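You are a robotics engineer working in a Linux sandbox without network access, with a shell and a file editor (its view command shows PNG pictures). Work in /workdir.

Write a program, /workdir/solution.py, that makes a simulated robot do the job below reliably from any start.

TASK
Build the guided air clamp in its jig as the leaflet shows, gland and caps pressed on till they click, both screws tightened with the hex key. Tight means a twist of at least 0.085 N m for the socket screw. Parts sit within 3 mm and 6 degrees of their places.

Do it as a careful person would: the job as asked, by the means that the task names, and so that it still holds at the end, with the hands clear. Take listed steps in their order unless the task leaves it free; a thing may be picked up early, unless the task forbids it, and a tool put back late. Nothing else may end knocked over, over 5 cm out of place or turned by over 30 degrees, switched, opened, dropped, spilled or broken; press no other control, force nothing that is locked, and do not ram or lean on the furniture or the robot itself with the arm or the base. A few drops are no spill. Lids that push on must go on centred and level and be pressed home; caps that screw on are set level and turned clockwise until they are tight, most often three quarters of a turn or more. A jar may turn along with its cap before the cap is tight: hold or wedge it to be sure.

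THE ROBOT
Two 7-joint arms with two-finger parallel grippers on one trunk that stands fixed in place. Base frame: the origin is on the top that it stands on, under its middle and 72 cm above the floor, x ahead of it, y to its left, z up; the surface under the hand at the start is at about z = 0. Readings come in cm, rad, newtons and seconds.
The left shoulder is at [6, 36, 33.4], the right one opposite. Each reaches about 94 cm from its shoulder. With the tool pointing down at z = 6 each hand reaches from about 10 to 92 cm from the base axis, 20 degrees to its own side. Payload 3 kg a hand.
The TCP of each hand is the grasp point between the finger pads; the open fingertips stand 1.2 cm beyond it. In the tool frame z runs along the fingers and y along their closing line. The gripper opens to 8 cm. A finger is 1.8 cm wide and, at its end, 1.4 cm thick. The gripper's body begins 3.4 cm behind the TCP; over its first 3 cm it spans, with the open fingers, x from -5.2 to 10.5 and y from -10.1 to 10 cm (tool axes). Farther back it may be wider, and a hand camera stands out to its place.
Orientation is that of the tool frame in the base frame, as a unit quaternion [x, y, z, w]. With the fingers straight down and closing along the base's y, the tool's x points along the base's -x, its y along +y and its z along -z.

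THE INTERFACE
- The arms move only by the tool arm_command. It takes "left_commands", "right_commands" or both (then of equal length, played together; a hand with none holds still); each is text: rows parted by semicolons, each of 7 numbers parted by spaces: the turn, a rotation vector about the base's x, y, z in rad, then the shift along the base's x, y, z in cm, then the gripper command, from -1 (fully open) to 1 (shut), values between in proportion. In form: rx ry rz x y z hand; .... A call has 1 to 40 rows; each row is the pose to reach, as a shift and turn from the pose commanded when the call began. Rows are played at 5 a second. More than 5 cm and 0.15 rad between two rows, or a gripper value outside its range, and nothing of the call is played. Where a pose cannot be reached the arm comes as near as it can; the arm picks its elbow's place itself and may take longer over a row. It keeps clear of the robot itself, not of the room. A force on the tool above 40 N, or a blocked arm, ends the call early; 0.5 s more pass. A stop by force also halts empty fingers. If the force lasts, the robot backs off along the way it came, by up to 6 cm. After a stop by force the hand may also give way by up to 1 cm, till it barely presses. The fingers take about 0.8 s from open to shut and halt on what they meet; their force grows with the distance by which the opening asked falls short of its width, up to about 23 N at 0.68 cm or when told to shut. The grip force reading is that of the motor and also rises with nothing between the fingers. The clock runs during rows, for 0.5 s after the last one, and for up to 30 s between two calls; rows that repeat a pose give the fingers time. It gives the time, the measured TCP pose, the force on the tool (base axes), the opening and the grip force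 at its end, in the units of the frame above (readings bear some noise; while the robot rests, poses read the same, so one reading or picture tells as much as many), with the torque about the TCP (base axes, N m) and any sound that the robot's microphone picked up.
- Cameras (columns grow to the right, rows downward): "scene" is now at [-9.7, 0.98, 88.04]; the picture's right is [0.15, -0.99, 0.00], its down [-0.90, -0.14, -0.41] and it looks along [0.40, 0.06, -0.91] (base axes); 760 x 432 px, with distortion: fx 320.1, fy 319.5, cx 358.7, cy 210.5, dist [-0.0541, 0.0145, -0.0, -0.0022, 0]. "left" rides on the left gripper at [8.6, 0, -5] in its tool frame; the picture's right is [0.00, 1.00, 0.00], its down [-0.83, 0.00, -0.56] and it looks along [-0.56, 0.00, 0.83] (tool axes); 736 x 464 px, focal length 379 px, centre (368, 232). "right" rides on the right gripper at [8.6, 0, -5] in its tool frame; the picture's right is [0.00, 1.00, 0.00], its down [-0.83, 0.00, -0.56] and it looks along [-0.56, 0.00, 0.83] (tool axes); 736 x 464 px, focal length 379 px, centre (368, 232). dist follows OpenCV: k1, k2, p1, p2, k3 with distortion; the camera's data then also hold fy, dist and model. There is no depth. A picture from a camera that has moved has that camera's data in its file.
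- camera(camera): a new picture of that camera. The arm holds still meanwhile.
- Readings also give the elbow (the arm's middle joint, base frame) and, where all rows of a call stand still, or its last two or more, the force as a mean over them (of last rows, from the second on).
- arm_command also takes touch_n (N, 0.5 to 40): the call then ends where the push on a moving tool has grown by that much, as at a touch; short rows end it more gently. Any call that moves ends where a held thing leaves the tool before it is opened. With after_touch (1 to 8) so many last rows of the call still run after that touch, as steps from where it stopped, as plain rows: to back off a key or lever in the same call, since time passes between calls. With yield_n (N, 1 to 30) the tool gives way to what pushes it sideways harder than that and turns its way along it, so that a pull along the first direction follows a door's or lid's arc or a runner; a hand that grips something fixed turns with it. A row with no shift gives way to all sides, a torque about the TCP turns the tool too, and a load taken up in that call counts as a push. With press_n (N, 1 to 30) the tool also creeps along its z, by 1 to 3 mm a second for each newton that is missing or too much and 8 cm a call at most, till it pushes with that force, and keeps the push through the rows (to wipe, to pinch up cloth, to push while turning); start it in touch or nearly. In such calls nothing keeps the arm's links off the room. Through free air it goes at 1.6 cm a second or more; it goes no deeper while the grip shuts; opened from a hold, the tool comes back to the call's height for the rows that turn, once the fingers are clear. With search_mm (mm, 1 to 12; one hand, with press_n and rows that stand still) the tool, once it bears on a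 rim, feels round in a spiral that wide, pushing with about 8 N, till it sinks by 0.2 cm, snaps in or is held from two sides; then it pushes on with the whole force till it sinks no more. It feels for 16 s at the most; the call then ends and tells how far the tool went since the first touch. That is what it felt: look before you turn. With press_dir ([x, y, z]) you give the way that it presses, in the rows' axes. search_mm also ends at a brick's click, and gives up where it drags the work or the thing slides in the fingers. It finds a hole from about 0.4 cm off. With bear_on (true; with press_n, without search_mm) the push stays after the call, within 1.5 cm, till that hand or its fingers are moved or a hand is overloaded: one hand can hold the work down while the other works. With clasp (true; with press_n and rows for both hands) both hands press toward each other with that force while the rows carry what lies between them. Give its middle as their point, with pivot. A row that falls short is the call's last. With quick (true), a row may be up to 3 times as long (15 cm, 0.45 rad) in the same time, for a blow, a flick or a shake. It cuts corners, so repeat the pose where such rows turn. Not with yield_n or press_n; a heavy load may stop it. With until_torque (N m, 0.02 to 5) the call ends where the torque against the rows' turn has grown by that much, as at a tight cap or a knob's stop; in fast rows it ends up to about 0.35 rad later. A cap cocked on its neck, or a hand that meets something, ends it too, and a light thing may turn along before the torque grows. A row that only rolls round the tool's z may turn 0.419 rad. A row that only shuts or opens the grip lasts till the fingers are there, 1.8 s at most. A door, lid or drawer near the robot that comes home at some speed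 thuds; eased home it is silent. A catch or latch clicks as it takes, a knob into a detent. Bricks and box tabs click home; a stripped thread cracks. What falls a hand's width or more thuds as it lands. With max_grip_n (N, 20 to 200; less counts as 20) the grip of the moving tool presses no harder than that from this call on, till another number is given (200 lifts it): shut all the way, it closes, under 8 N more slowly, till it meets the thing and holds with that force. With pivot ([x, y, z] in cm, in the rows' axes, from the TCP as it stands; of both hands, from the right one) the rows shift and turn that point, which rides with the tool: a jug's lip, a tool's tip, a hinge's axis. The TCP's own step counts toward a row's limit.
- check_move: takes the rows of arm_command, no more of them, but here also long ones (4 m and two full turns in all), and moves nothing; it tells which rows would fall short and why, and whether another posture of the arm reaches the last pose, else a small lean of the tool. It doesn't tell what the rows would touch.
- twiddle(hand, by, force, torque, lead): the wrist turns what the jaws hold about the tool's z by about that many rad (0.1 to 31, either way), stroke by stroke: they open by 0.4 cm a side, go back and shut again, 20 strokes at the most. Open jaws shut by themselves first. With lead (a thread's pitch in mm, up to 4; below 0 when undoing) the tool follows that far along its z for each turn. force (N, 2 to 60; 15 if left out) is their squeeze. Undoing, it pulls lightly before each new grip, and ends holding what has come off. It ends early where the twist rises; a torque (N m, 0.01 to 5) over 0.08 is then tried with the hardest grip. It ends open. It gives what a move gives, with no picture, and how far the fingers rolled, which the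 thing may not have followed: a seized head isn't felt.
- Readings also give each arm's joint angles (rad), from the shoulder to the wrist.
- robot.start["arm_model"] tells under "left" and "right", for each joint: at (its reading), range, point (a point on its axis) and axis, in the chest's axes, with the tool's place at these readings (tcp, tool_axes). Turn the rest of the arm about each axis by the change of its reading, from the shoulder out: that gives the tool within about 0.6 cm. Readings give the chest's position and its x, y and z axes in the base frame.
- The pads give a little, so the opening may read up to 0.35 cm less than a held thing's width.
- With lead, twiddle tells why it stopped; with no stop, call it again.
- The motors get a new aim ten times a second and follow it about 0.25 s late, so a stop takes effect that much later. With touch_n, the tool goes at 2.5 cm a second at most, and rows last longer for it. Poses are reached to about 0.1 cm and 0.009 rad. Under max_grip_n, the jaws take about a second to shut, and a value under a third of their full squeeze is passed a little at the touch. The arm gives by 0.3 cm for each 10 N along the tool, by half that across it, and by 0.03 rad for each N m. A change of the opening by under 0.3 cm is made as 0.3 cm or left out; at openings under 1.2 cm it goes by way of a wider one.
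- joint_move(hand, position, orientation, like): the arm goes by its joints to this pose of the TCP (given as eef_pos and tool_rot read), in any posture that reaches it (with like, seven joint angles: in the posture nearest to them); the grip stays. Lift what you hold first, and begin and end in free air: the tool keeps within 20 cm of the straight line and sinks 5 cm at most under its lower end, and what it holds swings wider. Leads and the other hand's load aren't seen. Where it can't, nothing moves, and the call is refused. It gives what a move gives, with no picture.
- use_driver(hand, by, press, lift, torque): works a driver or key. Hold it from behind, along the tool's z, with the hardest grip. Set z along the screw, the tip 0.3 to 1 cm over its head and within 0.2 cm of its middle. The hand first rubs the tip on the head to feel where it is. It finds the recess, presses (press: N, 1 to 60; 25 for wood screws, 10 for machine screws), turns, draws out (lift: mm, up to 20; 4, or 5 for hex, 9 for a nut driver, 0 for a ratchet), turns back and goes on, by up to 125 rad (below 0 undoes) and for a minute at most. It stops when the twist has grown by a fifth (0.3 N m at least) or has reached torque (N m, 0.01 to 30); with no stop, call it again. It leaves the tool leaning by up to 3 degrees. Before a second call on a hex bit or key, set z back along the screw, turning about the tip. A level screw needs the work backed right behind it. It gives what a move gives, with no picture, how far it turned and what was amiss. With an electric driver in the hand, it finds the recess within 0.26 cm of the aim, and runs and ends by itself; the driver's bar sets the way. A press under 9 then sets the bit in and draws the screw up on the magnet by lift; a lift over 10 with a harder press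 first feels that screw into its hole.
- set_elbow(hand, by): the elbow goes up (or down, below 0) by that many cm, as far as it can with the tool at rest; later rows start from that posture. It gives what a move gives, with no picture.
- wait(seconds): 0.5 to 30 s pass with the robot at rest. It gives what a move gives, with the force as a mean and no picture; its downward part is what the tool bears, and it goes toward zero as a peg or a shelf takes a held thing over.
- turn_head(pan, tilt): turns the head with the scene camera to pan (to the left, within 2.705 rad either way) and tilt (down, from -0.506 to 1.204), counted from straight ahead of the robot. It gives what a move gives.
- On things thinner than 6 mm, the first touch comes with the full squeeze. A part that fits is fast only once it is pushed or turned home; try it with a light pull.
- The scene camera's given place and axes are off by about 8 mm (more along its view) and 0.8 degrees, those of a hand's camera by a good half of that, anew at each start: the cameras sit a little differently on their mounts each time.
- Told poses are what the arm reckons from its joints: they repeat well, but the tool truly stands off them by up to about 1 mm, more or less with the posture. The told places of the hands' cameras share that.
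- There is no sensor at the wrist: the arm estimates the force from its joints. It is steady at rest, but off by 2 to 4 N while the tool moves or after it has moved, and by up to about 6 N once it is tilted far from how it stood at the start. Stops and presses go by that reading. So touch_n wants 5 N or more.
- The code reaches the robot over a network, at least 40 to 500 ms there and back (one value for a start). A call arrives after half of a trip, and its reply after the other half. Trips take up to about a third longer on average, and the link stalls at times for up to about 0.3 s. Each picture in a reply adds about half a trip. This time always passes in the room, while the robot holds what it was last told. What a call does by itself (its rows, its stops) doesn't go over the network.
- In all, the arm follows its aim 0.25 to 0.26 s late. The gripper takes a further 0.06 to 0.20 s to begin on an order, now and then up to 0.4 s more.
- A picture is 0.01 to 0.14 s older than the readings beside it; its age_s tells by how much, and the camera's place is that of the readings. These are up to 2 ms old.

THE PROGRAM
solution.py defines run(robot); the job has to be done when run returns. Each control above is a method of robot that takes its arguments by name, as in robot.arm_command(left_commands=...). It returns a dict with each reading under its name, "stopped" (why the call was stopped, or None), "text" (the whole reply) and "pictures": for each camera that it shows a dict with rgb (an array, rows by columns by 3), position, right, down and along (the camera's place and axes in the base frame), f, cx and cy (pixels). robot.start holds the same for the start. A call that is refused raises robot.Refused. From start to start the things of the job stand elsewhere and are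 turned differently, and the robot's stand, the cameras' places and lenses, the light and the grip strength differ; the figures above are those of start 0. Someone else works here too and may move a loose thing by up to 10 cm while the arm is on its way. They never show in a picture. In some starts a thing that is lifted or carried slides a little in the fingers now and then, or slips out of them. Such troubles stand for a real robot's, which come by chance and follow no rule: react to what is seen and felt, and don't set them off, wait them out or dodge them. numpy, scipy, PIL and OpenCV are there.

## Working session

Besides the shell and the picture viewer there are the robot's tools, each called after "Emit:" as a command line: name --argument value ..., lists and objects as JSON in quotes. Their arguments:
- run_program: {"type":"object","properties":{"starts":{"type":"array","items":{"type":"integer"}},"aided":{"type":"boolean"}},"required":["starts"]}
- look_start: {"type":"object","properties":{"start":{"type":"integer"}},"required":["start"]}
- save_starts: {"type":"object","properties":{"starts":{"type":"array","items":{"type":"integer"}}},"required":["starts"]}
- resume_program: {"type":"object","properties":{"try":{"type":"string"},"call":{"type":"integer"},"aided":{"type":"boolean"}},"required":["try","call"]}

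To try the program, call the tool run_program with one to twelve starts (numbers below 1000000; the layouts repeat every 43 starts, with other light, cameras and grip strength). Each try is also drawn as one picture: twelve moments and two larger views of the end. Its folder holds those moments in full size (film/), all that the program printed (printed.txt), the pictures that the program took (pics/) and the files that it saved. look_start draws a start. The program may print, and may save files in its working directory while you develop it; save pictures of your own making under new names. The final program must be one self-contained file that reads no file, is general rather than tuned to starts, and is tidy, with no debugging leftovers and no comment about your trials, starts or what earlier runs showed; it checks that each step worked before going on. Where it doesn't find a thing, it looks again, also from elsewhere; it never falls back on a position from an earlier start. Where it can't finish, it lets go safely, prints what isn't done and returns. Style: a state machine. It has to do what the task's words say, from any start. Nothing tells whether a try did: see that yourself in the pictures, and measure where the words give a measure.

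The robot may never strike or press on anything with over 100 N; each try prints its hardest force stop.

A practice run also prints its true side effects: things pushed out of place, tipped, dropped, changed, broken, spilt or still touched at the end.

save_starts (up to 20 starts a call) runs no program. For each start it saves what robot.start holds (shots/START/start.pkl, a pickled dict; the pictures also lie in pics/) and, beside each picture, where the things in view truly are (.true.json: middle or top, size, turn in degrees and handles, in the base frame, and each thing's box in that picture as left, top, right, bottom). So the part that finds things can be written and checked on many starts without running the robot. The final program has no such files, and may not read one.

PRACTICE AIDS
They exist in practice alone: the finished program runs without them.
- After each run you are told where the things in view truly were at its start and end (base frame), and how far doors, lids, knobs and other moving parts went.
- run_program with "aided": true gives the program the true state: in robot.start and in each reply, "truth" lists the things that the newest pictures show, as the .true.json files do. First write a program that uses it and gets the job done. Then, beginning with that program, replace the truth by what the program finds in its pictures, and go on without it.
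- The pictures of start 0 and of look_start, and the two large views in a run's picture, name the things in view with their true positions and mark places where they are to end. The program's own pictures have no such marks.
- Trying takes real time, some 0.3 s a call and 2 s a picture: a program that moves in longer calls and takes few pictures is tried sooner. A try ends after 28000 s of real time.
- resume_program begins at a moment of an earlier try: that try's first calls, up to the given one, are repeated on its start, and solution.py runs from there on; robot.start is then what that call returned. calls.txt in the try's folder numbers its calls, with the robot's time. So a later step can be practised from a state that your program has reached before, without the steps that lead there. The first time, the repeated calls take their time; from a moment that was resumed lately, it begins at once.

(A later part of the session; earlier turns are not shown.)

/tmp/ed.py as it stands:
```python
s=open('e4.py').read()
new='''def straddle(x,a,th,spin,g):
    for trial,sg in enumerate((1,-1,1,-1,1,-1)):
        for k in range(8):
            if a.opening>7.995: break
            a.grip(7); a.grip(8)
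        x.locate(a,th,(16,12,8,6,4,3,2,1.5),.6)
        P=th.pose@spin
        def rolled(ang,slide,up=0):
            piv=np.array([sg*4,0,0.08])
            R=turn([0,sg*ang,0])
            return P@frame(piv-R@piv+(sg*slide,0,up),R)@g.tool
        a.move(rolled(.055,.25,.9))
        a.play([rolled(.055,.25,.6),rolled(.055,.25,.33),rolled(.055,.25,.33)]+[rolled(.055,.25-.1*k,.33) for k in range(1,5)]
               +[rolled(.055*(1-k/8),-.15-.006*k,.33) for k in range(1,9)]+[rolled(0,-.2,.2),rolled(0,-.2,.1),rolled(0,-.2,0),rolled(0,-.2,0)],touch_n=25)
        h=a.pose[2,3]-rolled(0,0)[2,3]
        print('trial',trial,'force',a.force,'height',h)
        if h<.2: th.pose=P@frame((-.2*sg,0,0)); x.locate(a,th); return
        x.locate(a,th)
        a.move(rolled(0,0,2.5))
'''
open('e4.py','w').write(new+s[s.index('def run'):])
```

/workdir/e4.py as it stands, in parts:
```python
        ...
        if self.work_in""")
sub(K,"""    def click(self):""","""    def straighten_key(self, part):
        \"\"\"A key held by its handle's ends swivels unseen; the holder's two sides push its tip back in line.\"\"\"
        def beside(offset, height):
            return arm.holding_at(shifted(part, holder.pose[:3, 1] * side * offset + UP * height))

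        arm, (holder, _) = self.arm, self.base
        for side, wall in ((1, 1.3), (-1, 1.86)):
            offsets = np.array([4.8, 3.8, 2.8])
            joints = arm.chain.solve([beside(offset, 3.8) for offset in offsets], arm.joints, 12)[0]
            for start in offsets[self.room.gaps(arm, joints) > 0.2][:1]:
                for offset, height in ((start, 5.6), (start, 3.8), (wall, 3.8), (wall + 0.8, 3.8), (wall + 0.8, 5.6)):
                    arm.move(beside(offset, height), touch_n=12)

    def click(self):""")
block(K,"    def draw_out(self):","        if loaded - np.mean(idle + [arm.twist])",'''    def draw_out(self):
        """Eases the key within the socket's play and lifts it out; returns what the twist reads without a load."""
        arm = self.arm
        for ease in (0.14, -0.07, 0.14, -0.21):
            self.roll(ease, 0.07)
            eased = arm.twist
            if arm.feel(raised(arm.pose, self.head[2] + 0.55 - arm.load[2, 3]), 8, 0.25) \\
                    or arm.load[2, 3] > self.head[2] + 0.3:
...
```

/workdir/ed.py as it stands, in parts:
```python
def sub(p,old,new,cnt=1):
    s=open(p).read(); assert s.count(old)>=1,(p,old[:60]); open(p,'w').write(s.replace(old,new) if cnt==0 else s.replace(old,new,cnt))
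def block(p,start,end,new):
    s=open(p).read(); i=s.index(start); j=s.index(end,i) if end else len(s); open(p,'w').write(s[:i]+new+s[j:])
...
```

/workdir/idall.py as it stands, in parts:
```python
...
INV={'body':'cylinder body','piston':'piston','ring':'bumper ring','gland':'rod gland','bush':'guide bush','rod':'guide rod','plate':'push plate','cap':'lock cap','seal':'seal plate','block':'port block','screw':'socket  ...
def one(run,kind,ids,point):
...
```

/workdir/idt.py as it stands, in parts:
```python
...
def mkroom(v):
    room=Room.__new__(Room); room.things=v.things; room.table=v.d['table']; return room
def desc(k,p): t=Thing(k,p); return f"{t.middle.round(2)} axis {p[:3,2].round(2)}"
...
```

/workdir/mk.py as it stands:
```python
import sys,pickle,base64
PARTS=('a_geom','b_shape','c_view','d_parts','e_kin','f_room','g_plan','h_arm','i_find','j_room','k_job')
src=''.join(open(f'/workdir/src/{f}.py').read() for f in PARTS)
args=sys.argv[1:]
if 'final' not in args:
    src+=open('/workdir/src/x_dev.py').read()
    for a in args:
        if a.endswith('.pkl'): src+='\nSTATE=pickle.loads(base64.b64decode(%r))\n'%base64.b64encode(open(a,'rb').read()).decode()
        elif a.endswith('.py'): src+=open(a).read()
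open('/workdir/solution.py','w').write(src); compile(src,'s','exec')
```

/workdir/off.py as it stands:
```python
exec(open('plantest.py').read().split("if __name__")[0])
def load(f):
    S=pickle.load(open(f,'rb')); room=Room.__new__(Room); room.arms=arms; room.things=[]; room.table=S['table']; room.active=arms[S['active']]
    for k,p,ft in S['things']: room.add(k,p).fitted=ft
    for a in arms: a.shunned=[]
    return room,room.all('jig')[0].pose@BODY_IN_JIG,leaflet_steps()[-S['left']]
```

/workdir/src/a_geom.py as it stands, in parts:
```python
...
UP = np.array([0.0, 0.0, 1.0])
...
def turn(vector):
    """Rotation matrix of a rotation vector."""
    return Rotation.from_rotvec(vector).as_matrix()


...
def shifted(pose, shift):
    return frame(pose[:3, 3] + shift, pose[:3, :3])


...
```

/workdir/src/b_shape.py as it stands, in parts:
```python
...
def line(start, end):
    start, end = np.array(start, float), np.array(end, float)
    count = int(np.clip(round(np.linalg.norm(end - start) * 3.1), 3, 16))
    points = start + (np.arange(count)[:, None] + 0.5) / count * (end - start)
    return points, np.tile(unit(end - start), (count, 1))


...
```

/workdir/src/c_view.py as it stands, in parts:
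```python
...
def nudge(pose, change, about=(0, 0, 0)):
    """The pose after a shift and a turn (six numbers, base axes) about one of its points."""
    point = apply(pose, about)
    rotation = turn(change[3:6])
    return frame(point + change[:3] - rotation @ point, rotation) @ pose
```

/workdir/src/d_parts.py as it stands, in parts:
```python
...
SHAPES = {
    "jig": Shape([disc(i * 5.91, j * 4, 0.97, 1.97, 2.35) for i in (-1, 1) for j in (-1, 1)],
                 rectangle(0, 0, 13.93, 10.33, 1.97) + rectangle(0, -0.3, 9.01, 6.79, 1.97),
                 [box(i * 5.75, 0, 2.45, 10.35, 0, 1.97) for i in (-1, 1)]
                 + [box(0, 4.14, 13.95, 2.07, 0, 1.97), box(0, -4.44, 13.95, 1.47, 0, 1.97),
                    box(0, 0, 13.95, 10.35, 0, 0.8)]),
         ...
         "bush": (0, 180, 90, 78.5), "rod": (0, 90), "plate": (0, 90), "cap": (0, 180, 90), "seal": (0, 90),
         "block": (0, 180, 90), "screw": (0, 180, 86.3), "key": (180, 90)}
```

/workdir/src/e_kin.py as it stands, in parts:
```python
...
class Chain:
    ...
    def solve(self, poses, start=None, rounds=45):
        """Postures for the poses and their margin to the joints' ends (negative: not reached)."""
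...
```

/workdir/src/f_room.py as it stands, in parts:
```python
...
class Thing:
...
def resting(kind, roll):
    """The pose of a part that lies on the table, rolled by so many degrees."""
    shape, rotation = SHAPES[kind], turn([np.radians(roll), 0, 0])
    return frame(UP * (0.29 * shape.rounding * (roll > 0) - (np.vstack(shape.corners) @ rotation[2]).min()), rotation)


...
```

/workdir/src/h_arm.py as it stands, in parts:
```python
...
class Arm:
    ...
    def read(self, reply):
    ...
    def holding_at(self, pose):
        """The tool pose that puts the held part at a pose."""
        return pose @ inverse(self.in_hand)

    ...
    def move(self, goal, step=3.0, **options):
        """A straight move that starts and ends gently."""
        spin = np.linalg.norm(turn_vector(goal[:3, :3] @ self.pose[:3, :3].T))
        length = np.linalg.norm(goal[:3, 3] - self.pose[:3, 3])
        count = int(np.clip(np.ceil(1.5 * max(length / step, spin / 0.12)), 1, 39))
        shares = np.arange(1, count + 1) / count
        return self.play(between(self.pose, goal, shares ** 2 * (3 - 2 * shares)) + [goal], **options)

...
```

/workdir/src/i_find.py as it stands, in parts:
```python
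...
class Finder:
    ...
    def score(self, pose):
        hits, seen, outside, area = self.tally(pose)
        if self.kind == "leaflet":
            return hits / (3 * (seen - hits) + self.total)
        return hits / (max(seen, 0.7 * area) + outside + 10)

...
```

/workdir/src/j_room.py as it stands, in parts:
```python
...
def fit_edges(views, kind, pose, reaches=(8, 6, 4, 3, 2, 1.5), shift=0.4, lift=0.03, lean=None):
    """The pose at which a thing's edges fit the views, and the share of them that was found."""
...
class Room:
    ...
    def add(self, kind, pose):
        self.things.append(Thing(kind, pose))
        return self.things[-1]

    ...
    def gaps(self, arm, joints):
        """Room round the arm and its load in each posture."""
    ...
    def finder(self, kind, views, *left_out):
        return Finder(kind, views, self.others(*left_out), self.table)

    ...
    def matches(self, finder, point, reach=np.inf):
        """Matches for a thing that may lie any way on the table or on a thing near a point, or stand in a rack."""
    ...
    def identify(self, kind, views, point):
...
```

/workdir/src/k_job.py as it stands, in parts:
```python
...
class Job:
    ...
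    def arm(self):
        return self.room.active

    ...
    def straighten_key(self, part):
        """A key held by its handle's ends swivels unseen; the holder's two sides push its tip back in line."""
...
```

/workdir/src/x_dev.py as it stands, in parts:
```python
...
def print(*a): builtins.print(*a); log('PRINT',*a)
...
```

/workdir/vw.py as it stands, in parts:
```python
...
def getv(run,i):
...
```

```bash
cd /workdir && cat src/i_find.py; grep -n "ROLLS\|resting(" src/*.py; cat ed.py; grep -n "def nudge" -A8 src/*.py
```

```text
# ---------------------------------------------------------- finding things

UNSEEN, TABLE, GREY, CREAM, BLUE, GREEN, RED, ORANGE, BRONZE, YELLOW = range(10)
# Logarithms of red over green and of blue over green, counted from the table's.
HUES = [(TABLE, 0, 0), (TABLE, 0.04, -0.1), (GREY, -0.17, 0.21), (GREY, -0.09, 0.12), (CREAM, -0.12, 0.055),
        (CREAM, -0.09, 0.015), (BLUE, -0.55, 0.62), (GREEN, -0.7, -0.38), (RED, 0.75, 0.08), (ORANGE, 0.42, -0.4),
        (ORANGE, 0.54, -0.7), (BRONZE, 0.1, -0.42), (BRONZE, 0.25, -0.65), (YELLOW, 0.02, -1.0)]
PAINTS = {"jig": [BLUE], "body": [GREY], "block": [GREY, BLUE], "plate": [RED], "seal": [GREEN], "gland": [GREY],
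          "piston": [GREY], "ring": [ORANGE], "cap": [YELLOW], "bush": [BRONZE], "screw": [GREY], "rod": [GREY],
          "key": [ORANGE], "leaflet": [GREY, CREAM], "rod rack": [CREAM], "bush rack": [CREAM], "screw rack": [CREAM],
          "key holder": [CREAM]}


def colours(view):
    """The colour class of each pixel."""
    if view.labels is not None:
        return view.labels
    logs = np.log(view.smooth + 6)
    values = np.dstack([logs[..., 0] - logs[..., 1], logs[..., 2] - logs[..., 1], logs.mean(2)])
    sample = values[::4, ::4].reshape(-1, 3)
    brown = (np.abs(sample[:, :2] - (0.19, -0.2)) < 0.12).all(1)
    values -= np.median(sample[brown], 0) if brown.sum() > 200 else (0.19, -0.2, np.median(sample[:, 2]))
    gaps = [(values[..., 0] - a) ** 2 + (values[..., 1] - b) ** 2 for _, a, b in HUES]
    labels = np.array([hue[0] for hue in HUES], np.uint8)[np.argmin(gaps, 0)]
    labels[(values[..., 2] < -0.75) & np.isin(labels, (TABLE, CREAM))] = GREY
    view.labels = labels
    return labels


def outlines(view, corner_sets, pose):
    """The polygon that each convex solid covers in the picture."""
    polygons = []
    to_camera = inverse(view.pose) @ pose
    for corners in corner_sets:
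        local = apply(to_camera, corners)
        ahead = local[:, 2] > 2
        if ahead.any() and not ahead.all():
            front, back = local[ahead][:, None], local[~ahead][None]
            cuts = front + (back - front) * (front[..., 2:] - 2) / (front[..., 2:] - back[..., 2:])
            local = np.vstack([local[ahead], cuts.reshape(-1, 3)])
        if ahead.any():
            pixels = local[:, :2] / local[:, 2:] * view.focal + view.centre
            polygons.append(cv2.convexHull(pixels.astype(np.float32))[:, 0])
    return polygons


def fill(size, polygons, origin=(0, 0), grow=0):
    mask = np.zeros(tuple(size[::-1]), np.uint8)
    for polygon in polygons:
        points = np.round((polygon - origin) * 8).astype(np.int32)
        cv2.fillConvexPoly(mask, points, 1, cv2.LINE_8, 3)
        if grow:
            cv2.polylines(mask, [points], True, 1, 2 * grow, cv2.LINE_8, 3)
    return mask.view(bool)


def table_outline(views):
    """The corners of the largest stretch of table that the views show."""
    grid = np.stack(np.meshgrid(np.arange(-20, 100, 0.5), np.arange(-100, 100, 0.5), 0.0), -1)[:, :, 0]
    brown = np.zeros(grid.shape[:2], np.uint8)
    for view in views:
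        brown |= cv2.remap(colours(view), view.project(grid).astype(np.float32), None, cv2.INTER_NEAREST) == TABLE
    brown = cv2.morphologyEx(brown, cv2.MORPH_OPEN, np.ones((7, 7), np.uint8))
    _, parts, stats, _ = cv2.connectedComponentsWithStats(brown)
    points = grid[parts == 1 + stats[1:, cv2.CC_STAT_AREA].argmax()]
    return points[cv2.convexHull(points[:, :2].astype(np.float32), returnPoints=False)[:, 0]]


def unexplained(view, things, table):
    """The view's colour classes on the table, without the fingers and the known things."""
    labels = colours(view) * fill(view.size, outlines(view, [table], np.eye(4)))
    fingers = [solid_corners(solid) for solid in finger_solids(view.opening)]
    fingers += [solid_corners(box(0, side * (view.opening / 2 + 2.2), 2.4, 2.6, -5, -2)) for side in (-1, 1)]
    labels[fill(view.size, outlines(view, fingers, view.tool), grow=8)] = UNSEEN
    for thing in things:
        small = thing.shape.height < 15 and thing.kind in PAINTS
        mask = fill(view.size, outlines(view, thing.shape.hulls, thing.pose), grow=3 if small else 6)
        if thing.kind in ROBOT:
            mask &= labels <= CREAM
        elif small:
            paints = PAINTS[thing.kind]
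            blends = [GREY, CREAM] + [colour for colour in (ORANGE, BRONZE) if paints[0] >= RED]
            mask[mask] = np.isin(labels[mask], paints + blends)
            if paints == [CREAM]:
                top = fill(view.size, outlines(view, [thing.shape.corners[0][1::2]], thing.pose))
                bores = fill(view.size, outlines(view, [rim for rim, _ in thing.shape.marks], thing.pose), grow=2)
                mask &= ~top | bores | (labels != GREY)
        labels[mask] = UNSEEN
    return labels


def painted(kind, pose):
    """The solids that show a thing's colour; chrome mirrors the table, save for what faces up."""
    hulls = SHAPES[kind].hulls
    if kind in ("piston", "rod") and pose[2, 2] < 0.7:
        return [hull * (0.8, 0.8, 1) if hull[:, 0].max() < 1 else hull for hull in hulls]
    if kind == "rod":
        return [hull[:16] for hull in hulls]
    return hulls[:2] if kind == "key" else hulls[:1] if kind == "piston" or PAINTS[kind] == [CREAM] else hulls


def painted_middle(kind, pose):
    hulls = painted(kind, pose)
    return np.average([hull.mean(0) for hull in hulls], 0, [np.sort(np.ptp(hull, axis=0))[1:].prod() for hull in hulls])


class Finder:
    """Matches the silhouette of one kind of thing with the pixels of its colour in some views."""

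    def __init__(self, kind, views, things, table):
        self.kind, self.shape, self.things, self.layers = kind, SHAPES[kind], things, []
        for view in views:
            labels = unexplained(view, things, table)
            own = np.isin(labels, PAINTS[kind]).view(np.uint8)
            own = cv2.morphologyEx(own, cv2.MORPH_OPEN, np.ones((3, 3), np.uint8)).view(bool)
            against = labels == TABLE if kind == "leaflet" else labels != UNSEEN
            self.layers.append((view, own, own | against))
        self.total = sum(np.count_nonzero(own) for _, own, _ in self.layers) + 1

    def tally(self, pose):
        """Pixels of its colour in the silhouette, pixels seen there, those just outside, and its area."""
        counts = np.zeros(4)
        for view, own, seen in self.layers:
            polygons = outlines(view, painted(self.kind, pose), pose)
            if not polygons:
                continue
            grow = max(2, round(0.6 * view.focal / np.linalg.norm(view.pose[:3, 3] - pose[:3, 3])))
            points = np.vstack(polygons)
            low = np.clip(points.min(0) - grow, 0, view.size).astype(int)
            high = np.clip(points.max(0) + grow + 2, 0, view.size).astype(int)
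            if (high > low).all():
                window = np.s_[low[1]:high[1], low[0]:high[0]]
                inner, outer = fill(high - low, polygons, low), fill(high - low, polygons, low, grow)
                hits = np.count_nonzero(own[window] & inner)
                counts[:3] += hits, np.count_nonzero(seen[window] & inner), np.count_nonzero(own[window] & outer) - hits
                counts[3] = max(counts[3], cv2.contourArea(max(polygons, key=cv2.contourArea)))
        return counts

    def score(self, pose):
        hits, seen, outside, area = self.tally(pose)
        if self.kind == "leaflet":
            return hits / (3 * (seen - hits) + self.total)
        return hits / (max(seen, 0.7 * area) + outside + 10)

    def climb(self, pose, step, freedoms):
        """The best match near a pose; freedoms 0 to 2 shift it along, across and up, 3 to 5 turn it so."""
        best, middle = self.score(pose), painted_middle(self.kind, pose)
        lever = max(self.shape.radius, self.shape.height / 2 * (pose[2, 2] < 0.7), 1.5)
        heading = turn(UP * yaw_of(pose)).T
        moves = np.kron(np.diag([1, 1 / lever]), heading)[list(freedoms)]
        while step > 0.08 and best > 0:
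            before = best
            for move in np.vstack([moves, -moves]):
                trial = nudge(pose, move * step, middle)
                score = self.score(trial)
                if score > best:
                    best, pose = score, trial
            if best == before:
                step /= 2
        return best, pose

    def rays(self):
        """Views and pixels at the middles of patches of the thing's colour."""
        for view, own, _ in self.layers:
            scale = view.focal / view.pose[2, 3]
            girth = min(self.shape.solids[0][2][:2]) * scale
            _, _, stats, middles = cv2.connectedComponentsWithStats(own.view(np.uint8))
            for area, middle in zip(stats[1:, cv2.CC_STAT_AREA], middles[1:]):
                if 0.6 * girth ** 2 < area < 25 * (scale * max(self.shape.radius, self.shape.height / 2)) ** 2:
                    yield view, middle

    def search(self, rolls=(0,), levels=(0,), near=None, reach=25):
        """Matches (score, pose) all over the views, the best first."""
        found, rays = [], list(self.rays())
        for roll in rolls:
            rest = resting(self.kind, roll)
            centre = apply(rest, painted_middle(self.kind, rest))
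            turns = self.kind not in ROUNDS or roll % 180 != 0
            yaws = np.arange(0, np.pi * (1 + (self.kind == "body" or roll % 180 != 0)), np.pi / 8) if turns else [0]
            starts, seeds = [], []
            for view, pixel in rays:
                for level in levels:
                    seed = view.on_level(pixel, level + centre[2])
                    if seed[0] > -3 and (near is None or apart(seed, near) < reach) \
                            and (level == SOCKET or abs(floor_at(seed, self.things) - level) < 0.45) \
                            and all(np.linalg.norm(seed - other) > 0.7 for other in seeds):
                        seeds.append(seed)
                        poses = [upright(*seed[:2], level, yaw) @ shifted(rest, -centre * (1, 1, 0)) for yaw in yaws]
                        starts += sorted(((self.score(pose), pose) for pose in poses), key=lambda match: -match[0])[:4]
            starts.sort(key=lambda match: -match[0])
            found += [self.climb(pose, 0.7, (0, 1, 5)[:2 + turns]) for _, pose in starts[:12]]
        return sorted(found, key=lambda match: -match[0])


def in_holes(kind, things):
    """Poses of a part that stands or leans in one of the racks' holes."""
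    girth = min(2 * half[0] for _, centre, half in SHAPES[kind].solids if centre[2] < half[2] + 0.1)
    for thing in (thing for thing in things if PAINTS.get(thing.kind) == [CREAM]):
        for rim, _ in thing.shape.marks:
            (x, y, top), play = rim.mean(0), np.ptp(rim[:, 0]) - girth
            lean = 1.2 * np.arctan2(play, top - SOCKET) * (play > 0.3)
            leaning = frame(np.array([0, 0.8, 0.3]) * lean, turn([lean, 0, 0]))
            yaws = np.arange(16) * np.pi / 8 if lean or kind == "key" else [0]
            if play > 0:
                yield from (thing.pose @ upright(x, y, SOCKET, yaw) @ leaning for yaw in yaws)


def distinct(matches):
    """The matches, the best first, without those that repeat a better one."""
    kept = []
    for score, pose in sorted(matches, key=lambda match: -match[0]):
        if all(np.abs(pose[:3, 2:] - other[:3, 2:]).max() > 0.25 for _, other in kept):
            kept.append((score, pose))
    return kept


def find_leaflet(views, things, table):
    """The leaflet is by far the largest pale thing on the table; it faces the robot."""
    finder = Finder("leaflet", views, things, table)
    starts = [upright(x, y, 0, -np.pi / 2) for x in range(40, 80, 6) for y in range(-40, 41, 10)]
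    return finder.climb(max(starts, key=finder.score), 3.0, (0, 1, 5))
src/d_parts.py:61:ROLLS = {"body": (0, 180, -90, 90), "piston": (0, 95.5), "ring": (0, 90), "gland": (0, 180, 63, 90),
src/f_room.py:41:def resting(kind, roll):
src/g_plan.py:162:    for roll in (roll for roll in ROLLS[kind][::-1] if sideways and 0 < roll < 180):
src/g_plan.py:163:        rest = resting(kind, roll)
src/i_find.py:178:            rest = resting(self.kind, roll)
src/j_room.py:190:        if finder.kind not in ROLLS:
src/j_room.py:198:        return distinct(finder.search(ROLLS[finder.kind], sorted(tops | {0.0}), point, reach) + held)
src/j_room.py:211:        if kind in ROLLS:
def sub(p,old,new,cnt=1):
    s=open(p).read(); assert s.count(old)>=1,(p,old[:60]); open(p,'w').write(s.replace(old,new) if cnt==0 else s.replace(old,new,cnt))
def block(p,start,end,new):
    s=open(p).read(); i=s.index(start); j=s.index(end,i) if end else len(s); open(p,'w').write(s[:i]+new+s[j:])
K='src/k_job.py'; G='src/g_plan.py'; R='src/j_room.py'; F='src/i_find.py'; A='src/h_arm.py'; X='src/x_dev.py'
src/c_view.py:120:def nudge(pose, change, about=(0, 0, 0)):
src/c_view.py-121-    """The pose after a shift and a turn (six numbers, base axes) about one of its points."""
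src/c_view.py-122-    point = apply(pose, about)
src/c_view.py-123-    rotation = turn(change[3:6])
src/c_view.py-124-    return frame(point + change[:3] - rotation @ point, rotation) @ pose
src/c_view.py-125-
```

```bash
cd /workdir && cat src/x_dev.py; cat idt.py; ls runs | tail -8; ls runs/064_start31 | head -30
```

```text
import pickle, os, time, builtins, traceback, base64, sys
np.set_printoptions(precision=2,suppress=True,linewidth=200)
LOG=open('log.txt','w')
def log(*a): builtins.print(*a,file=LOG,flush=True)
def print(*a): builtins.print(*a); log('PRINT',*a)
NAMES={'cylinder body':'body','piston':'piston','bumper ring':'ring','rod gland':'gland','guide bush':'bush','guide rod':'rod','push plate':'plate','lock cap':'cap','seal plate':'seal','port block':'block','socket screw':'screw','tee handle hex key':'key','leaflet':'leaflet'}
D={'calls':0,'clock':0,'n':0,'job':None,'truth':[],'view':None}
class Spy:
    def __init__(s,r): s.r=r; s.start=r.start; s.Refused=r.Refused
    def __getattr__(s,k):
        f=getattr(s.r,k)
        def g(**o):
            try: r=f(**o)
            except s.Refused as e:
                log('      REFUSED',k,str(e)[:150],np.round(o.get('position',0),1)); raise
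            D['calls']+=1
            if k=='joint_move':
                h=o['hand']; d=np.abs(np.subtract(r[h+'_joint angles'],o['like'])).max()
                if r['stopped'] or d>.4: log('      SWING',h,'to',np.round(o['position'],1),'at',r[h+'_eef_pos'],'like',np.round(o['like'],2),'got',np.round(r[h+'_joint angles'],2),r['stopped'])
            D['clock']=r.get('clock',D['clock']); D['reply']=r
            if k=='camera': D['truth']=r.get('truth',[])
            if k=='check_move' and 'short' in r['text']: log('      CHECK',r['text'][:170])
            return r
        return g
_play=Arm.play
def play(a,poses,**o):
    try: return _play(a,poses,**o)
    finally:
        r=D['reply']; e=a.pose[:3,3]-poses[-1][:3,3]
        if a.stopped or r.get('heard') or 'press_n' in o or np.linalg.norm(e)>.3 or abs(a.opening-getattr(a,'lw',8))>.12 and a.width==0:
            log(f'      [{len(poses)} {" ".join(f"{k[:6]}={v}" for k,v in o.items() if k!="press_dir")}] z={a.pose[2,3]:.2f} err',e,'f',r[a.side+'_force'],'w',a.opening,a.stopped[:60],r.get('heard',''),('T %s'%r[a.side+'_ft_torque'][2]) if 'until_torque' in o else '')
        a.lw=a.opening
Arm.play=play
_look=Arm.look
def look(a):
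    v=_look(a); D['n']+=1; v.n=D['n']; D['view']=v
    job=D['job']
    pickle.dump({'jpg':cv2.imencode('.png',v.rgb[:,:,::-1].astype(np.uint8))[1],'told':v.told,'mount':a.mount,'w':v.opening,'side':a.side,'truth':D['truth'],'f':v.focal,'c':v.centre,
       'things':[(t.kind,t.pose,t.fitted) for t in job.room.things if t is not a.held],'held':a.held and (a.held.kind,a.in_hand),'table':job.room.table},open(f'v{v.n:03d}.pkl','wb'))
    return v
Arm.look=look
_align=align
def align(scene,spread,reaches=(4,3,2,1.5,1.5)):
    r=_align(scene,spread,reaches); who=sys._getframe(1).f_code.co_name; up=sys._getframe(2).f_code.co_name
    if who in('inspect','measure_work','calibrate','seen_in_seat') or up in('sight',):
        items=scene(r[0]); v=items[-1][0]
        log(f'      {who if who!="fit_edges" else up} v{v.n}',r[0][:3],np.degrees(r[0][3:6]).round(1),f'{r[1]:.2f}/{r[2]}')
        if len(items)==1:
            k=next((k for k,s in SHAPES.items() if s is items[0][1]),'body'); pickle.dump((k,items[0][2],r[1],v.screens),open(f'v{v.n:03d}.fit','ab'))
    return r
def against_truth(t):
    c=[u for u in D['truth'] if NAMES.get(u['name'])==t.kind]
    if not c: return ''
    u=min(c,key=lambda u:np.linalg.norm(u['centre']-t.middle)); return f"TRUE {u['centre']} tilt {u['tilt']} yaw {u['yaw']}"
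_seek=Room.seek
def seek(room,kind,near,*a,**o):
    t=_seek(room,kind,near,*a,**o)
    log('   SEEK',kind,near,'->',t and (t.middle,'tilt',round(np.degrees(np.arccos(t.pose[2,2].clip(-1,1)))),against_truth(t)),f'v{D["n"]}')
    return t
Room.seek=seek
def save(job):
    r=job.room
    pickle.dump({'mounts':[a.mount for a in r.arms],'things':[(t.kind,t.pose,t.fitted) for t in r.things],'table':r.table,'left':len(job.steps),'lost':job.lost,'active':r.arms.index(r.active)},open(f's{D["calls"]:04d}.pkl','wb'))
def watch(name):
    f=getattr(Job,name)
    def g(job):
        if name=='choose': save(job)
        if name not in('lift','carry','release','approach','plan_move'): log(f'{name} call {D["calls"]} t={D["clock"]:.0f}',job.steps[0].kind if name=='choose' and job.steps else '')
        try: n=f(job)
        except (ValueError,IndexError): log('PRINT BUG',traceback.format_exc()); raise
        if name=='plan_move' and n and n.__name__=='approach':
            p=job.plan; log('   PLAN',p.thing.kind,p.arm.side,'seat' if p.seated else f'aside {p.place.part[:3,3]}',f'c{p.cost:.1f}'+'!'*int(p.pick.cramped)+'?'*int(p.place.cramped)+' tilt',round(np.degrees(np.arcsin(p.pick.tool[2,0]))),'from',p.thing.middle,'grip',p.grip.tool[:3,3],'w',p.grip.width)
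        if name=='stroke': log(f'      depth {job.depths[-1]:.2f}')
        if name=='survey': log('   STOCK lost',job.lost)
        return n
    g.__name__=name; setattr(Job,name,g)
for name in [k for k,v in vars(Job).items() if callable(v) and v.__code__.co_argcount==1 and k not in('draw_out','wind_up')]: watch(name)
_lower=Job.lower
def lower(job,part,*a):
    r=_lower(job,part,*a); log(f'      height {job.arm.load[2,3]-part[2,3]:.2f}'); return r
Job.lower=lower
_seen=Job.seen_in_seat
def seen(job,view,thing):
    r=_seen(job,view,thing); log('      SEAT',thing.kind,r if r is None else round(r,2),view and f'v{view.n}'); return r
Job.seen_in_seat=seen
_roll=Job.roll
def roll(job,angle,*a,**o):
    r=_roll(job,angle,*a,**o); log(f'      roll {angle:.2f} T {job.arm.twist}'); return r
Job.roll=roll
_draw=Job.draw_out
def draw(job):
    r=_draw(job); log(f'      lifted T {job.arm.twist} base {r:.2f}'); return r
Job.draw_out=draw
STATE=None
def run(robot):
    job=D['job']=Job(Spy(robot)); first=job.survey
    if STATE:
        r=job.room; r.things[:]=[]; r.table=STATE['table']; job.steps=job.steps[-STATE['left']:]; job.lost=STATE['lost']; r.active=r.arms[STATE['active']]; first=job.search if job.lost else job.choose
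        for a,m in zip(r.arms,STATE['mounts']): a.mount=m; a.width=min(8,a.opening)
        for k,p,f in STATE['things']: r.add(k,p).fitted=f
    try: job.run(first)
    except SystemExit: pass
    except Exception: print(traceback.format_exc())
    log('END',D['clock'])
exec(open('vw.py').read().split("if __name__")[0])
import time
def mkroom(v):
    room=Room.__new__(Room); room.things=v.things; room.table=v.d['table']; return room
def desc(k,p): t=Thing(k,p); return f"{t.middle.round(2)} axis {p[:3,2].round(2)}"
if __name__=='__main__':
    run,kind=sys.argv[1:3]; V=[getv(run,i) for i in sys.argv[3].split(',')]; room=mkroom(V[-1]); point=np.array(eval(sys.argv[4]),float)
    f=room.finder(kind,V); t0=time.time()
    for s,p in f.search(ROLLS[kind],room.levels(kind,point),point,12)[:8]:
        for v in V: room.screen(v,Thing(kind,p))
        q,sh=fit_edges(V,kind,p,(5,4,3,2,1.5),0.2)
        print(round(s,2),desc(kind,p),'->',round(f.score(q),2),round(sh,2),desc(kind,q))
    print(time.time()-t0)
063_start91
063_start93
063_start95
063_start98
064_start27
064_start28
064_start31
064_start93
calls.txt
film
film.png
log.txt
pics
printed.txt
s0052.pkl
s0165.pkl
solution.py
v001.pkl
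v002.pkl
v003.pkl
v004.pkl
v005.pkl
v006.pkl
v007.pkl
v008.pkl
v009.pkl
v010.pkl
v011.pkl
v012.pkl
v013.pkl
v014.pkl
v015.pkl
v016.pkl
v017.pkl
v018.pkl
v019.pkl
v020.pkl
v021.pkl
```

```bash
cd /workdir && cp -r src src_bak2 && cat > e1.py <<'EOF'
exec(open('ed.py').read())
sub('src/d_parts.py','''"key": (180, 90)}''','''"key": (180, -77, 90)}''')
sub('src/f_room.py','''    """The pose of a part that lies on the table, rolled by so many degrees."""
    shape, rotation = SHAPES[kind], turn([np.radians(roll), 0, 0])
''','''    """The pose of a part that lies on the table, rolled by so many degrees; a key that is rolled backward rests on
    an end of its handle."""
    shape, on_end = SHAPES[kind], kind == "key" and roll < 0
    rotation = turn([np.radians(roll), 0, 0]) @ turn(UP * np.pi / 2 * on_end)
''')
block(K,'    def straighten_key','    def click','''    def straighten_key(self, part):
        """A key held by its handle's ends swivels unseen; the holder's two sides push its tip back in line.
        Where the hand lacks room, the key leans toward the holder."""
        def beside(side, lean, offset, height):
            pose = shifted(part, holder.pose[:3, 1] * side * offset + UP * height)
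            return arm.holding_at(nudge(pose, np.r_[0, 0, 0, holder.pose[:3, 0] * side * lean], UP * 0.8))

        def free(side, lean, start):
            poses = [beside(side, lean, *spot) for spot in ((start, 3.8), (start, 5.6), (1.3, 5.6))]
            joints, margins = arm.chain.solve(poses, arm.joints, 12)
            return margins.min() > 0 and self.room.gaps(arm, joints).min() > 0.2

        arm, (holder, _) = self.arm, self.base
        choices = list(itertools.product((4.8, 3.8, 2.8), (0, 0.15, 0.3)))
        ways = [next(((side, lean, start) for start, lean in choices if free(side, lean, start)), None)
                for side in (1, -1)]
        for (side, lean, start), wall in zip(filter(None, ways), (1.3, 1.86)[None in ways:]):
            for spot in ((start, 5.6), (start, 3.8), (wall, 3.8), (wall + 0.8, 3.8), (wall + 0.8, 5.6)):
                arm.move(beside(side, lean, *spot), touch_n=12)

''')
EOF
python e1.py && python mk.py && cat idall.py | head -30; cat t5.py; grep -n "SEEK\|DROP\|PLAN\|FAKE" runs/064_start31/log.txt
```

```text
# replay all identify calls of runs from their logged views
exec(open('idt.py').read().split("if __name__=='__main__':\n    run,kind")[0])
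import re
INV={'body':'cylinder body','piston':'piston','ring':'bumper ring','gland':'rod gland','bush':'guide bush','rod':'guide rod','plate':'push plate','cap':'lock cap','seal':'seal plate','block':'port block','screw':'socket screw','key':'tee handle hex key'}
def one(run,kind,ids,point):
    V=[getv(run,i) for i in ids]; room=mkroom(V[-1]); t0=time.time(); p=room.identify(kind,V,np.array(point,float))
    T=[t for v in V for t in v.d['truth'] if t['name']==INV[kind]]
    if p is None: return f'{run} {kind} {ids} NONE',1
    m=Thing(kind,p).middle; tilt=np.degrees(np.arccos(p[2,2].clip(-1,1)))
    if not T: return f'{run} {kind} {ids} {m.round(1)} {tilt:.0f} no truth',0
    t=min(T,key=lambda t:np.linalg.norm(t['centre']-m)); e=np.linalg.norm(t['centre']-m); dt=abs(tilt-t['tilt'])
    if kind in('ring','seal','plate'): dt=min(dt,abs(180-t['tilt']-tilt))
    return f"{run} {kind} {ids} {m.round(1)} {tilt:.0f} true {t['centre']} {t['tilt']} {time.time()-t0:.0f}s",e>.3 or dt>4
if __name__=='__main__':
  n=0
  for pat in sys.argv[1:]:
    for d in sorted(glob.glob(f'runs/{pat}*')):
        for l in open(d+'/log.txt'):
            m=re.match(r'\s+SEEK (\w+) .*array\(\[(.*?)\]\).* v(\d+)$',l.strip('\n'))
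            if m and m[1] in INV:
                k=int(m[3]); s,bad=one(d[5:],m[1],[k-2,k-1,k],eval(m[2])); n+=1
                if bad or 'no truth' in s: print(s,flush=True)
  print(n,'cases')
# print score/share of accepted identifications, with clearance from other things
exec(open('idall.py').read().split("if __name__=='__main__':\n  n=0")[0])
def detail(run,kind,ids,point):
    V=[getv(run,i) for i in ids]; room=mkroom(V[-1]); p=room.identify(kind,V,np.array(point,float))
    T=[t for v in V for t in v.d['truth'] if t['name']==INV[kind]]
    if p is None: print(run,kind,ids,'NONE',flush=True); return
    m=Thing(kind,p).middle
    for v in V: room.screen(v,Thing(kind,p))
    q,sh=fit_edges(V,kind,p,(1.5,),0.01,0.01)
    f=room.finder(kind,V)
    e=min([np.linalg.norm(t['centre']-m) for t in T],default=-1)
    deep=min(t.distance(m[None])[0] for t in room.things)
    print(run,kind,ids,m.round(1),'tilt %.0f score %.2f share %.2f err %.1f gap %.1f'%(np.degrees(np.arccos(p[2,2].clip(-1,1))),f.score(p),sh,e,deep),flush=True)
for pat in sys.argv[1:]:
    for d in sorted(glob.glob(f'runs/{pat}*')):
        for l in open(d+'/log.txt'):
            m=re.match(r'\s+SEEK (\w+) .*array\(\[(.*?)\]\).* v(\d+)$',l.strip('\n'))
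            if m and m[1] in INV:
                k=int(m[3])
                try: detail(d[5:],m[1],[k-2,k-1,k],eval(re.sub(r'\s+',',',m[2].strip().replace(',',' '))))
                except Exception as e: print(d,'ERR',e)
6:   PLAN key left seat c0.4 tilt 0 from [ 43.99 -26.94   7.43] grip [ 0.   -0.   13.45] w 1.92
10:PRINT DROP key [34.86  7.9  10.94]
18:   SEEK key [34.85  7.9   7.04] -> None v65
```

```bash
cd /workdir && cat > t10.py <<'EOF'
exec(open('idall.py').read().split("if __name__=='__main__':\n  n=0")[0])
v=getv('064_start31',25); T=[t for t in v.d['truth'] if t['name']==INV['key']]; print(T)
print(one('064_start31','key',[24,25,26],T[0]['centre']))
V=[getv('064_start31',i) for i in (24,25,26)]; room=mkroom(V[-1]); p=room.identify('key',V,np.array(T[0]['centre'],float)); print(p)
for i in (22,23):
    V=[getv('064_start31',i)]; f=room.finder('key',V); print([(round(s,2),desc('key',p)) for s,p in room.matches(f,np.array([34.85,7.9,7]))[:3]])
EOF
python t10.py; cat t3.py; timeout 500 python idall.py 064_start2 064_start9
```

```text
[]
import sys
exec(open('off.py').read())
for f in sys.argv[1:]:
    room,B,step=load('runs/'+f); P=Planner(room); W=[t for t in room.all(step.kind) if not t.fitted]; t0=time.time(); out=[]
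    for k in range(5):
        p=P.toward(W,B@step.seat)
        if not p: out.append('NONE picks %d'%len(P.picks(W[0],True))); break
        out.append(f"{p.arm.side} c{p.cost:.1f} tilt {np.degrees(np.arcsin(p.pick.tool[2,0])):.0f}>{np.degrees(np.arcsin(p.place.tool[2,0])):.0f} z{p.place.part[2,2]:.2f} {'seat' if p.seated else p.place.part[:2,3].round()}")
        if p.seated: break
        p.thing.pose=p.place.part
    print(f,step.kind,round(time.time()-t0),out)
064_start27 key [24, 25, 26] [ 37.2 -29.4   7.1] 180 no truth
064_start28 key [24, 25, 26] [  6.7 -18.1   1. ] 90 no truth
064_start28 key [38, 39, 40] [ 36.7 -10.    3.1] 90 no truth
064_start93 key [24, 25, 26] [ 34.2 -36.6   1. ] 90 no truth
064_start93 key [38, 39, 40] [21.9  6.7  7.8] 163 no truth
064_start93 key [54, 55, 56] [50.3 -2.8  1. ] 90 no truth
064_start93 key [60, 61, 62] [50.4 -9.1  1. ] 90 no truth
064_start93 key [65, 66, 67] [50.5 -8.6  1. ] 90 no truth
064_start93 key [70, 71, 72] [50.5 -2.   1. ] 90 no truth
064_start93 key [77, 78, 79] [50.5 -8.8  1. ] 90 no truth
064_start93 key [82, 83, 84] [50.8 -2.6  1. ] 90 no truth
18 casesTraceback (most recent call last):
  File "/workdir/t10.py", line 3, in <module>
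    print(one('064_start31','key',[24,25,26],T[0]['centre']))
                                             ~^^^
IndexError: list index out of range
```

```bash
cd /workdir && cat > t10.py <<'EOF'
exec(open('idall.py').read().split("if __name__=='__main__':\n  n=0")[0])
for i in (22,23,24):
    V=[getv('064_start31',i)]; room=mkroom(V[0]); f=room.finder('key',V); M=room.matches(f,np.array([34.85,7.9,7]))[:3]; print(i,[(round(s,2),desc('key',p)) for s,p in M], len(V[0].d['truth']))
pt=Thing('key',M[0][1]).middle
V=[getv('064_start31',i) for i in (24,25,26)]; room=mkroom(V[-1]); p=room.identify('key',V,pt); print(p)
if p is not None:
    t=room.add('key',p); print(desc('key',p), room.finder('key',V,t).score(p), fit_edges(V,'key',p,(1.5,),0.01,0.01)[1])
    pickle.dump(p,open('/tmp/keyend.pkl','wb'))
EOF
python t10.py; cat off.py; grep -n "SEEK\|DROP\|PLAN\|FAKE" runs/064_start27/log.txt runs/064_start93/log.txt | cut -c1-200
```

```text
22 [(np.float64(0.0), '[45.85 19.55  7.22] axis [0.29 0.   0.96]'), (np.float64(0.0), '[44.73 21.23  7.22] axis [0.11 0.27 0.96]'), (np.float64(0.0), '[42.75 20.83  7.22] axis [-0.21  0.21  0.96]')] 16
23 [(np.float64(0.96), '[ 19.38 -16.97   1.85] axis [0.82 0.52 0.22]'), (np.float64(0.86), '[ 18.59 -15.34   1.85] axis [0.95 0.23 0.22]'), (np.float64(0.78), '[ 23.49 -15.4    7.17] axis [ 0. -0. -1.]')] 16
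24 [(np.float64(0.92), '[ 19.45 -16.97   1.85] axis [0.82 0.53 0.22]'), (np.float64(0.77), '[ 28.11 -17.31   1.85] axis [-0.75  0.62  0.22]'), (np.float64(0.7), '[ 19.74 -17.09   1.  ] axis [0.65 0.76 0.  ]')] 16
[[  0.192  -0.54    0.819  13.707]
 [  0.124   0.842   0.526 -20.663]
 [ -0.974   0.001   0.228   0.233]
 [  0.      0.      0.      1.   ]]
[ 19.47 -16.96   1.84] axis [0.82 0.53 0.23] 0.9214137624642117 0.8212290502793296
exec(open('plantest.py').read().split("if __name__")[0])
def load(f):
    S=pickle.load(open(f,'rb')); room=Room.__new__(Room); room.arms=arms; room.things=[]; room.table=S['table']; room.active=arms[S['active']]
    for k,p,ft in S['things']: room.add(k,p).fitted=ft
    for a in arms: a.shunned=[]
    return room,room.all('jig')[0].pose@BODY_IN_JIG,leaflet_steps()[-S['left']]
runs/064_start27/log.txt:6:   PLAN key left seat c0.4 tilt 0 from [ 43.95 -27.05   7.43] grip [ 0.   -0.   13.45] w 1.92
runs/064_start27/log.txt:10:PRINT DROP key [37.28 -7.06 15.79]
runs/064_start27/log.txt:16:   SEEK key [37.27 -7.06  7.04] -> (array([ 37.17, -29.37,   7.14]), 'tilt', 180, '') v26
runs/064_start27/log.txt:18:   PLAN key right aside [ 42.09 -43.52   1.  ] c8.4 tilt -50 from [ 37.17 -29.37   7.14] grip [-0.   -1.05  8.19] w 0.55
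runs/064_start27/log.txt:28:   PLAN key left seat c6.7 tilt -20 from [ 36.05 -40.1    1.02] grip [-0.   -0.54 13.1 ] w 6.32
runs/064_start27/log.txt:33:   PLAN key left seat c22.6!? tilt 40 from [ 36.05 -40.1    1.02] grip [-0.   -0.6  12.05] w 6.32
runs/064_start27/log.txt:38:   PLAN key right aside [ 48.09 -47.52   1.  ] c4.6 tilt 25 from [ 36.05 -40.1    1.02] grip [-0.   -0.57  9.15] w 0.55
runs/064_start27/log.txt:47:   PLAN key left seat c5.7 tilt -20 from [ 41.96 -44.04   1.01] grip [-0.   -0.54 13.1 ] w 6.32
runs/064_start27/log.txt:57:   FAKE swivel 0.13
runs/064_start27/log.txt:89:   PLAN key left seat c0.5 tilt 0 from [ 43.93 -27.04   7.39] grip [ 0.    0.   13.45] w 1.92
runs/064_start27/log.txt:93:PRINT DROP key [25.34  4.86 15.25]
runs/064_start27/log.txt:100:   SEEK key [25.34  4.86  7.04] -> (array([-1.48, 10.47,  0.99]), 'tilt', 90, 'TRUE [-1.4, 10.5, 1.0] tilt 90 yaw 113.0') v44
runs/064_start27/log.txt:102:   PLAN key right seat c13.8! tilt 40 from [-1.48 10.47  0.99] grip [-0.    0.6  12.75] w 6.32
runs/064_start27/log.txt:106:   FAKE swivel 0.13
runs/064_start27/log.txt:124:   SEEK key [ 43.93 -27.04   7.39] -> (array([ 43.6 , -29.72,   6.6 ]), 'tilt', 147, 'TRUE [43.6, -29.7, 6.5] tilt 147 yaw -99.0') v53
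runs/064_start27/log.txt:126:   PLAN key right aside [ 39.52 -33.91   1.  ] c7.2 tilt -20 from [ 43.6  -29.72   6.6 ] grip [-0.   0.8 12.5] w 6.32
runs/064_start27/log.txt:135:   PLAN key right seat c6.5 tilt 40 from [ 36.05 -40.06   1.03] grip [ 0.   0.6 13.1] w 6.32
runs/064_start27/log.txt:139:   FAKE swivel 0.13
runs/064_start27/log.txt:157:   SEEK key [ 43.93 -27.04   7.39] -> (array([ 46.33, -29.73,   7.56]), 'tilt', 169, 'TRUE [46.3, -29.9, 7.6] tilt 168 yaw 41.0') v66
runs/064_start27/log.txt:159:   PLAN key right aside [ 40.48 -35.91   1.  ] c6.1 tilt 65 from [ 46.33 -29.73   7.56] grip [0.05 0.76 8.85] w 0.55
runs/064_start27/log.txt:170:   PLAN key right seat c5.2 tilt 40 from [ 43.99 -41.78   1.02] grip [-0.   0.6 13.1] w 6.32
runs/064_start27/log.txt:175:   FAKE swivel 0.13
runs/064_start27/log.txt:193:   SEEK key [ 43.93 -27.04   7.39] -> (array([ 44.97, -31.43,   7.47]), 'tilt', 172, 'TRUE [45.0, -31.4, 7.4] tilt 172 yaw -128.0') v79
runs/064_start93/log.txt:6:   PLAN key left seat c0.4 tilt 0 from [ 44.03 -27.05   7.43] grip [ 0.   -0.   13.45] w 1.92
runs/064_start93/log.txt:10:PRINT DROP key [35.25 -6.03 11.75]
runs/064_start93/log.txt:17:   SEEK key [35.25 -6.03  7.04] -> (array([ 34.24, -36.63,   0.99]), 'tilt', 90, '') v26
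runs/064_start93/log.txt:19:   PLAN key left aside [ 22.48 -28.09   1.  ] c4.5 tilt 0 from [ 34.24 -36.63   0.99] grip [-0.    0.31  9.15] w 0.55
runs/064_start93/log.txt:28:   PLAN key right seat c6.2 tilt 30 from [ 26.06 -21.97   1.02] grip [-0.    0.99 13.11] w 6.32
runs/064_start93/log.txt:32:   FAKE swivel 0.0
runs/064_start93/log.txt:66:   PLAN key left seat c0.5 tilt 0 from [ 44.05 -27.1    7.42] grip [-0.    0.   13.45] w 1.92
runs/064_start93/log.txt:71:PRINT DROP key [33.29 -6.66 12.15]
runs/064_start93/log.txt:77:   SEEK key [33.29 -6.66  7.04] -> (array([21.92,  6.67,  7.79]), 'tilt', 163, '') v40
runs/064_start93/log.txt:79:   PLAN key left aside [41.52 46.09  1.  ] c20.1! tilt 60 from [21.92  6.67  7.79] grip [-0.25 -0.72 12.28] w 6.32
runs/064_start93/log.txt:90:   PLAN key right seat c6.3 tilt 20 from [38.16 40.04  1.  ] grip [-0.   -0.54 13.45] w 6.32
runs/064_start93/log.txt:95:   FAKE swivel -0.13
runs/064_start93/log.txt:111:   PLAN key left seat c0.5 tilt 0 from [ 44.05 -27.1    7.42] grip [ 0.   -0.   13.45] w 1.92
runs/064_start93/log.txt:116:PRINT DROP key [ 36.06 -16.65  17.27]
runs/064_start93/log.txt:123:   SEEK key [ 36.06 -16.64   7.04] -> (array([50.31, -2.76,  0.97]), 'tilt', 90, '') v56
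runs/064_start93/log.txt:125:   PLAN key right aside [49.35 -2.79  0.96] c0.0 tilt 0 from [50.31 -2.76  0.97] grip [-0.    2.17 13.1 ] w 0
runs/064_start93/log.txt:131:   SEEK key [50.31 -2.76  0.97] -> (array([50.36, -9.05,  0.97]), 'tilt', 90, '') v62
runs/064_start93/log.txt:133:   PLAN key right aside [49.4   4.91  0.98] c0.0 tilt 0 from [50.36 -9.05  0.97] grip [ 0.    2.17 13.1 ] w 0
runs/064_start93/log.txt:140:   SEEK key [50.36 -9.05  0.97] -> (array([50.53, -8.56,  0.98]), 'tilt', 90, '') v67
runs/064_start93/log.txt:142:   PLAN key right aside [49.58  5.41  0.98] c0.0 tilt 0 from [50.53 -8.56  0.98] grip [-0.    2.17 13.1 ] w 0
runs/064_start93/log.txt:148:   SEEK key [50.53 -8.56  0.98] -> (array([50.53, -2.  ,  0.98]), 'tilt', 90, '') v72
runs/064_start93/log.txt:150:   PLAN key right aside [49.58 -2.03  0.96] c0.0 tilt 0 from [50.53 -2.    0.98] grip [-0.    2.17 13.1 ] w 0
runs/064_start93/log.txt:156:   SEEK key [50.53 -2.    0.98] -> (array([50.55, -8.83,  0.97]), 'tilt', 90, '') v79
runs/064_start93/log.txt:158:   PLAN key right aside [49.56  5.13  0.98] c0.0 tilt 0 from [50.55 -8.83  0.97] grip [-0.    2.17 13.1 ] w 0
runs/064_start93/log.txt:164:   SEEK key [50.55 -8.83  0.97] -> (array([50.75, -2.59,  0.98]), 'tilt', 90, '') v84
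```

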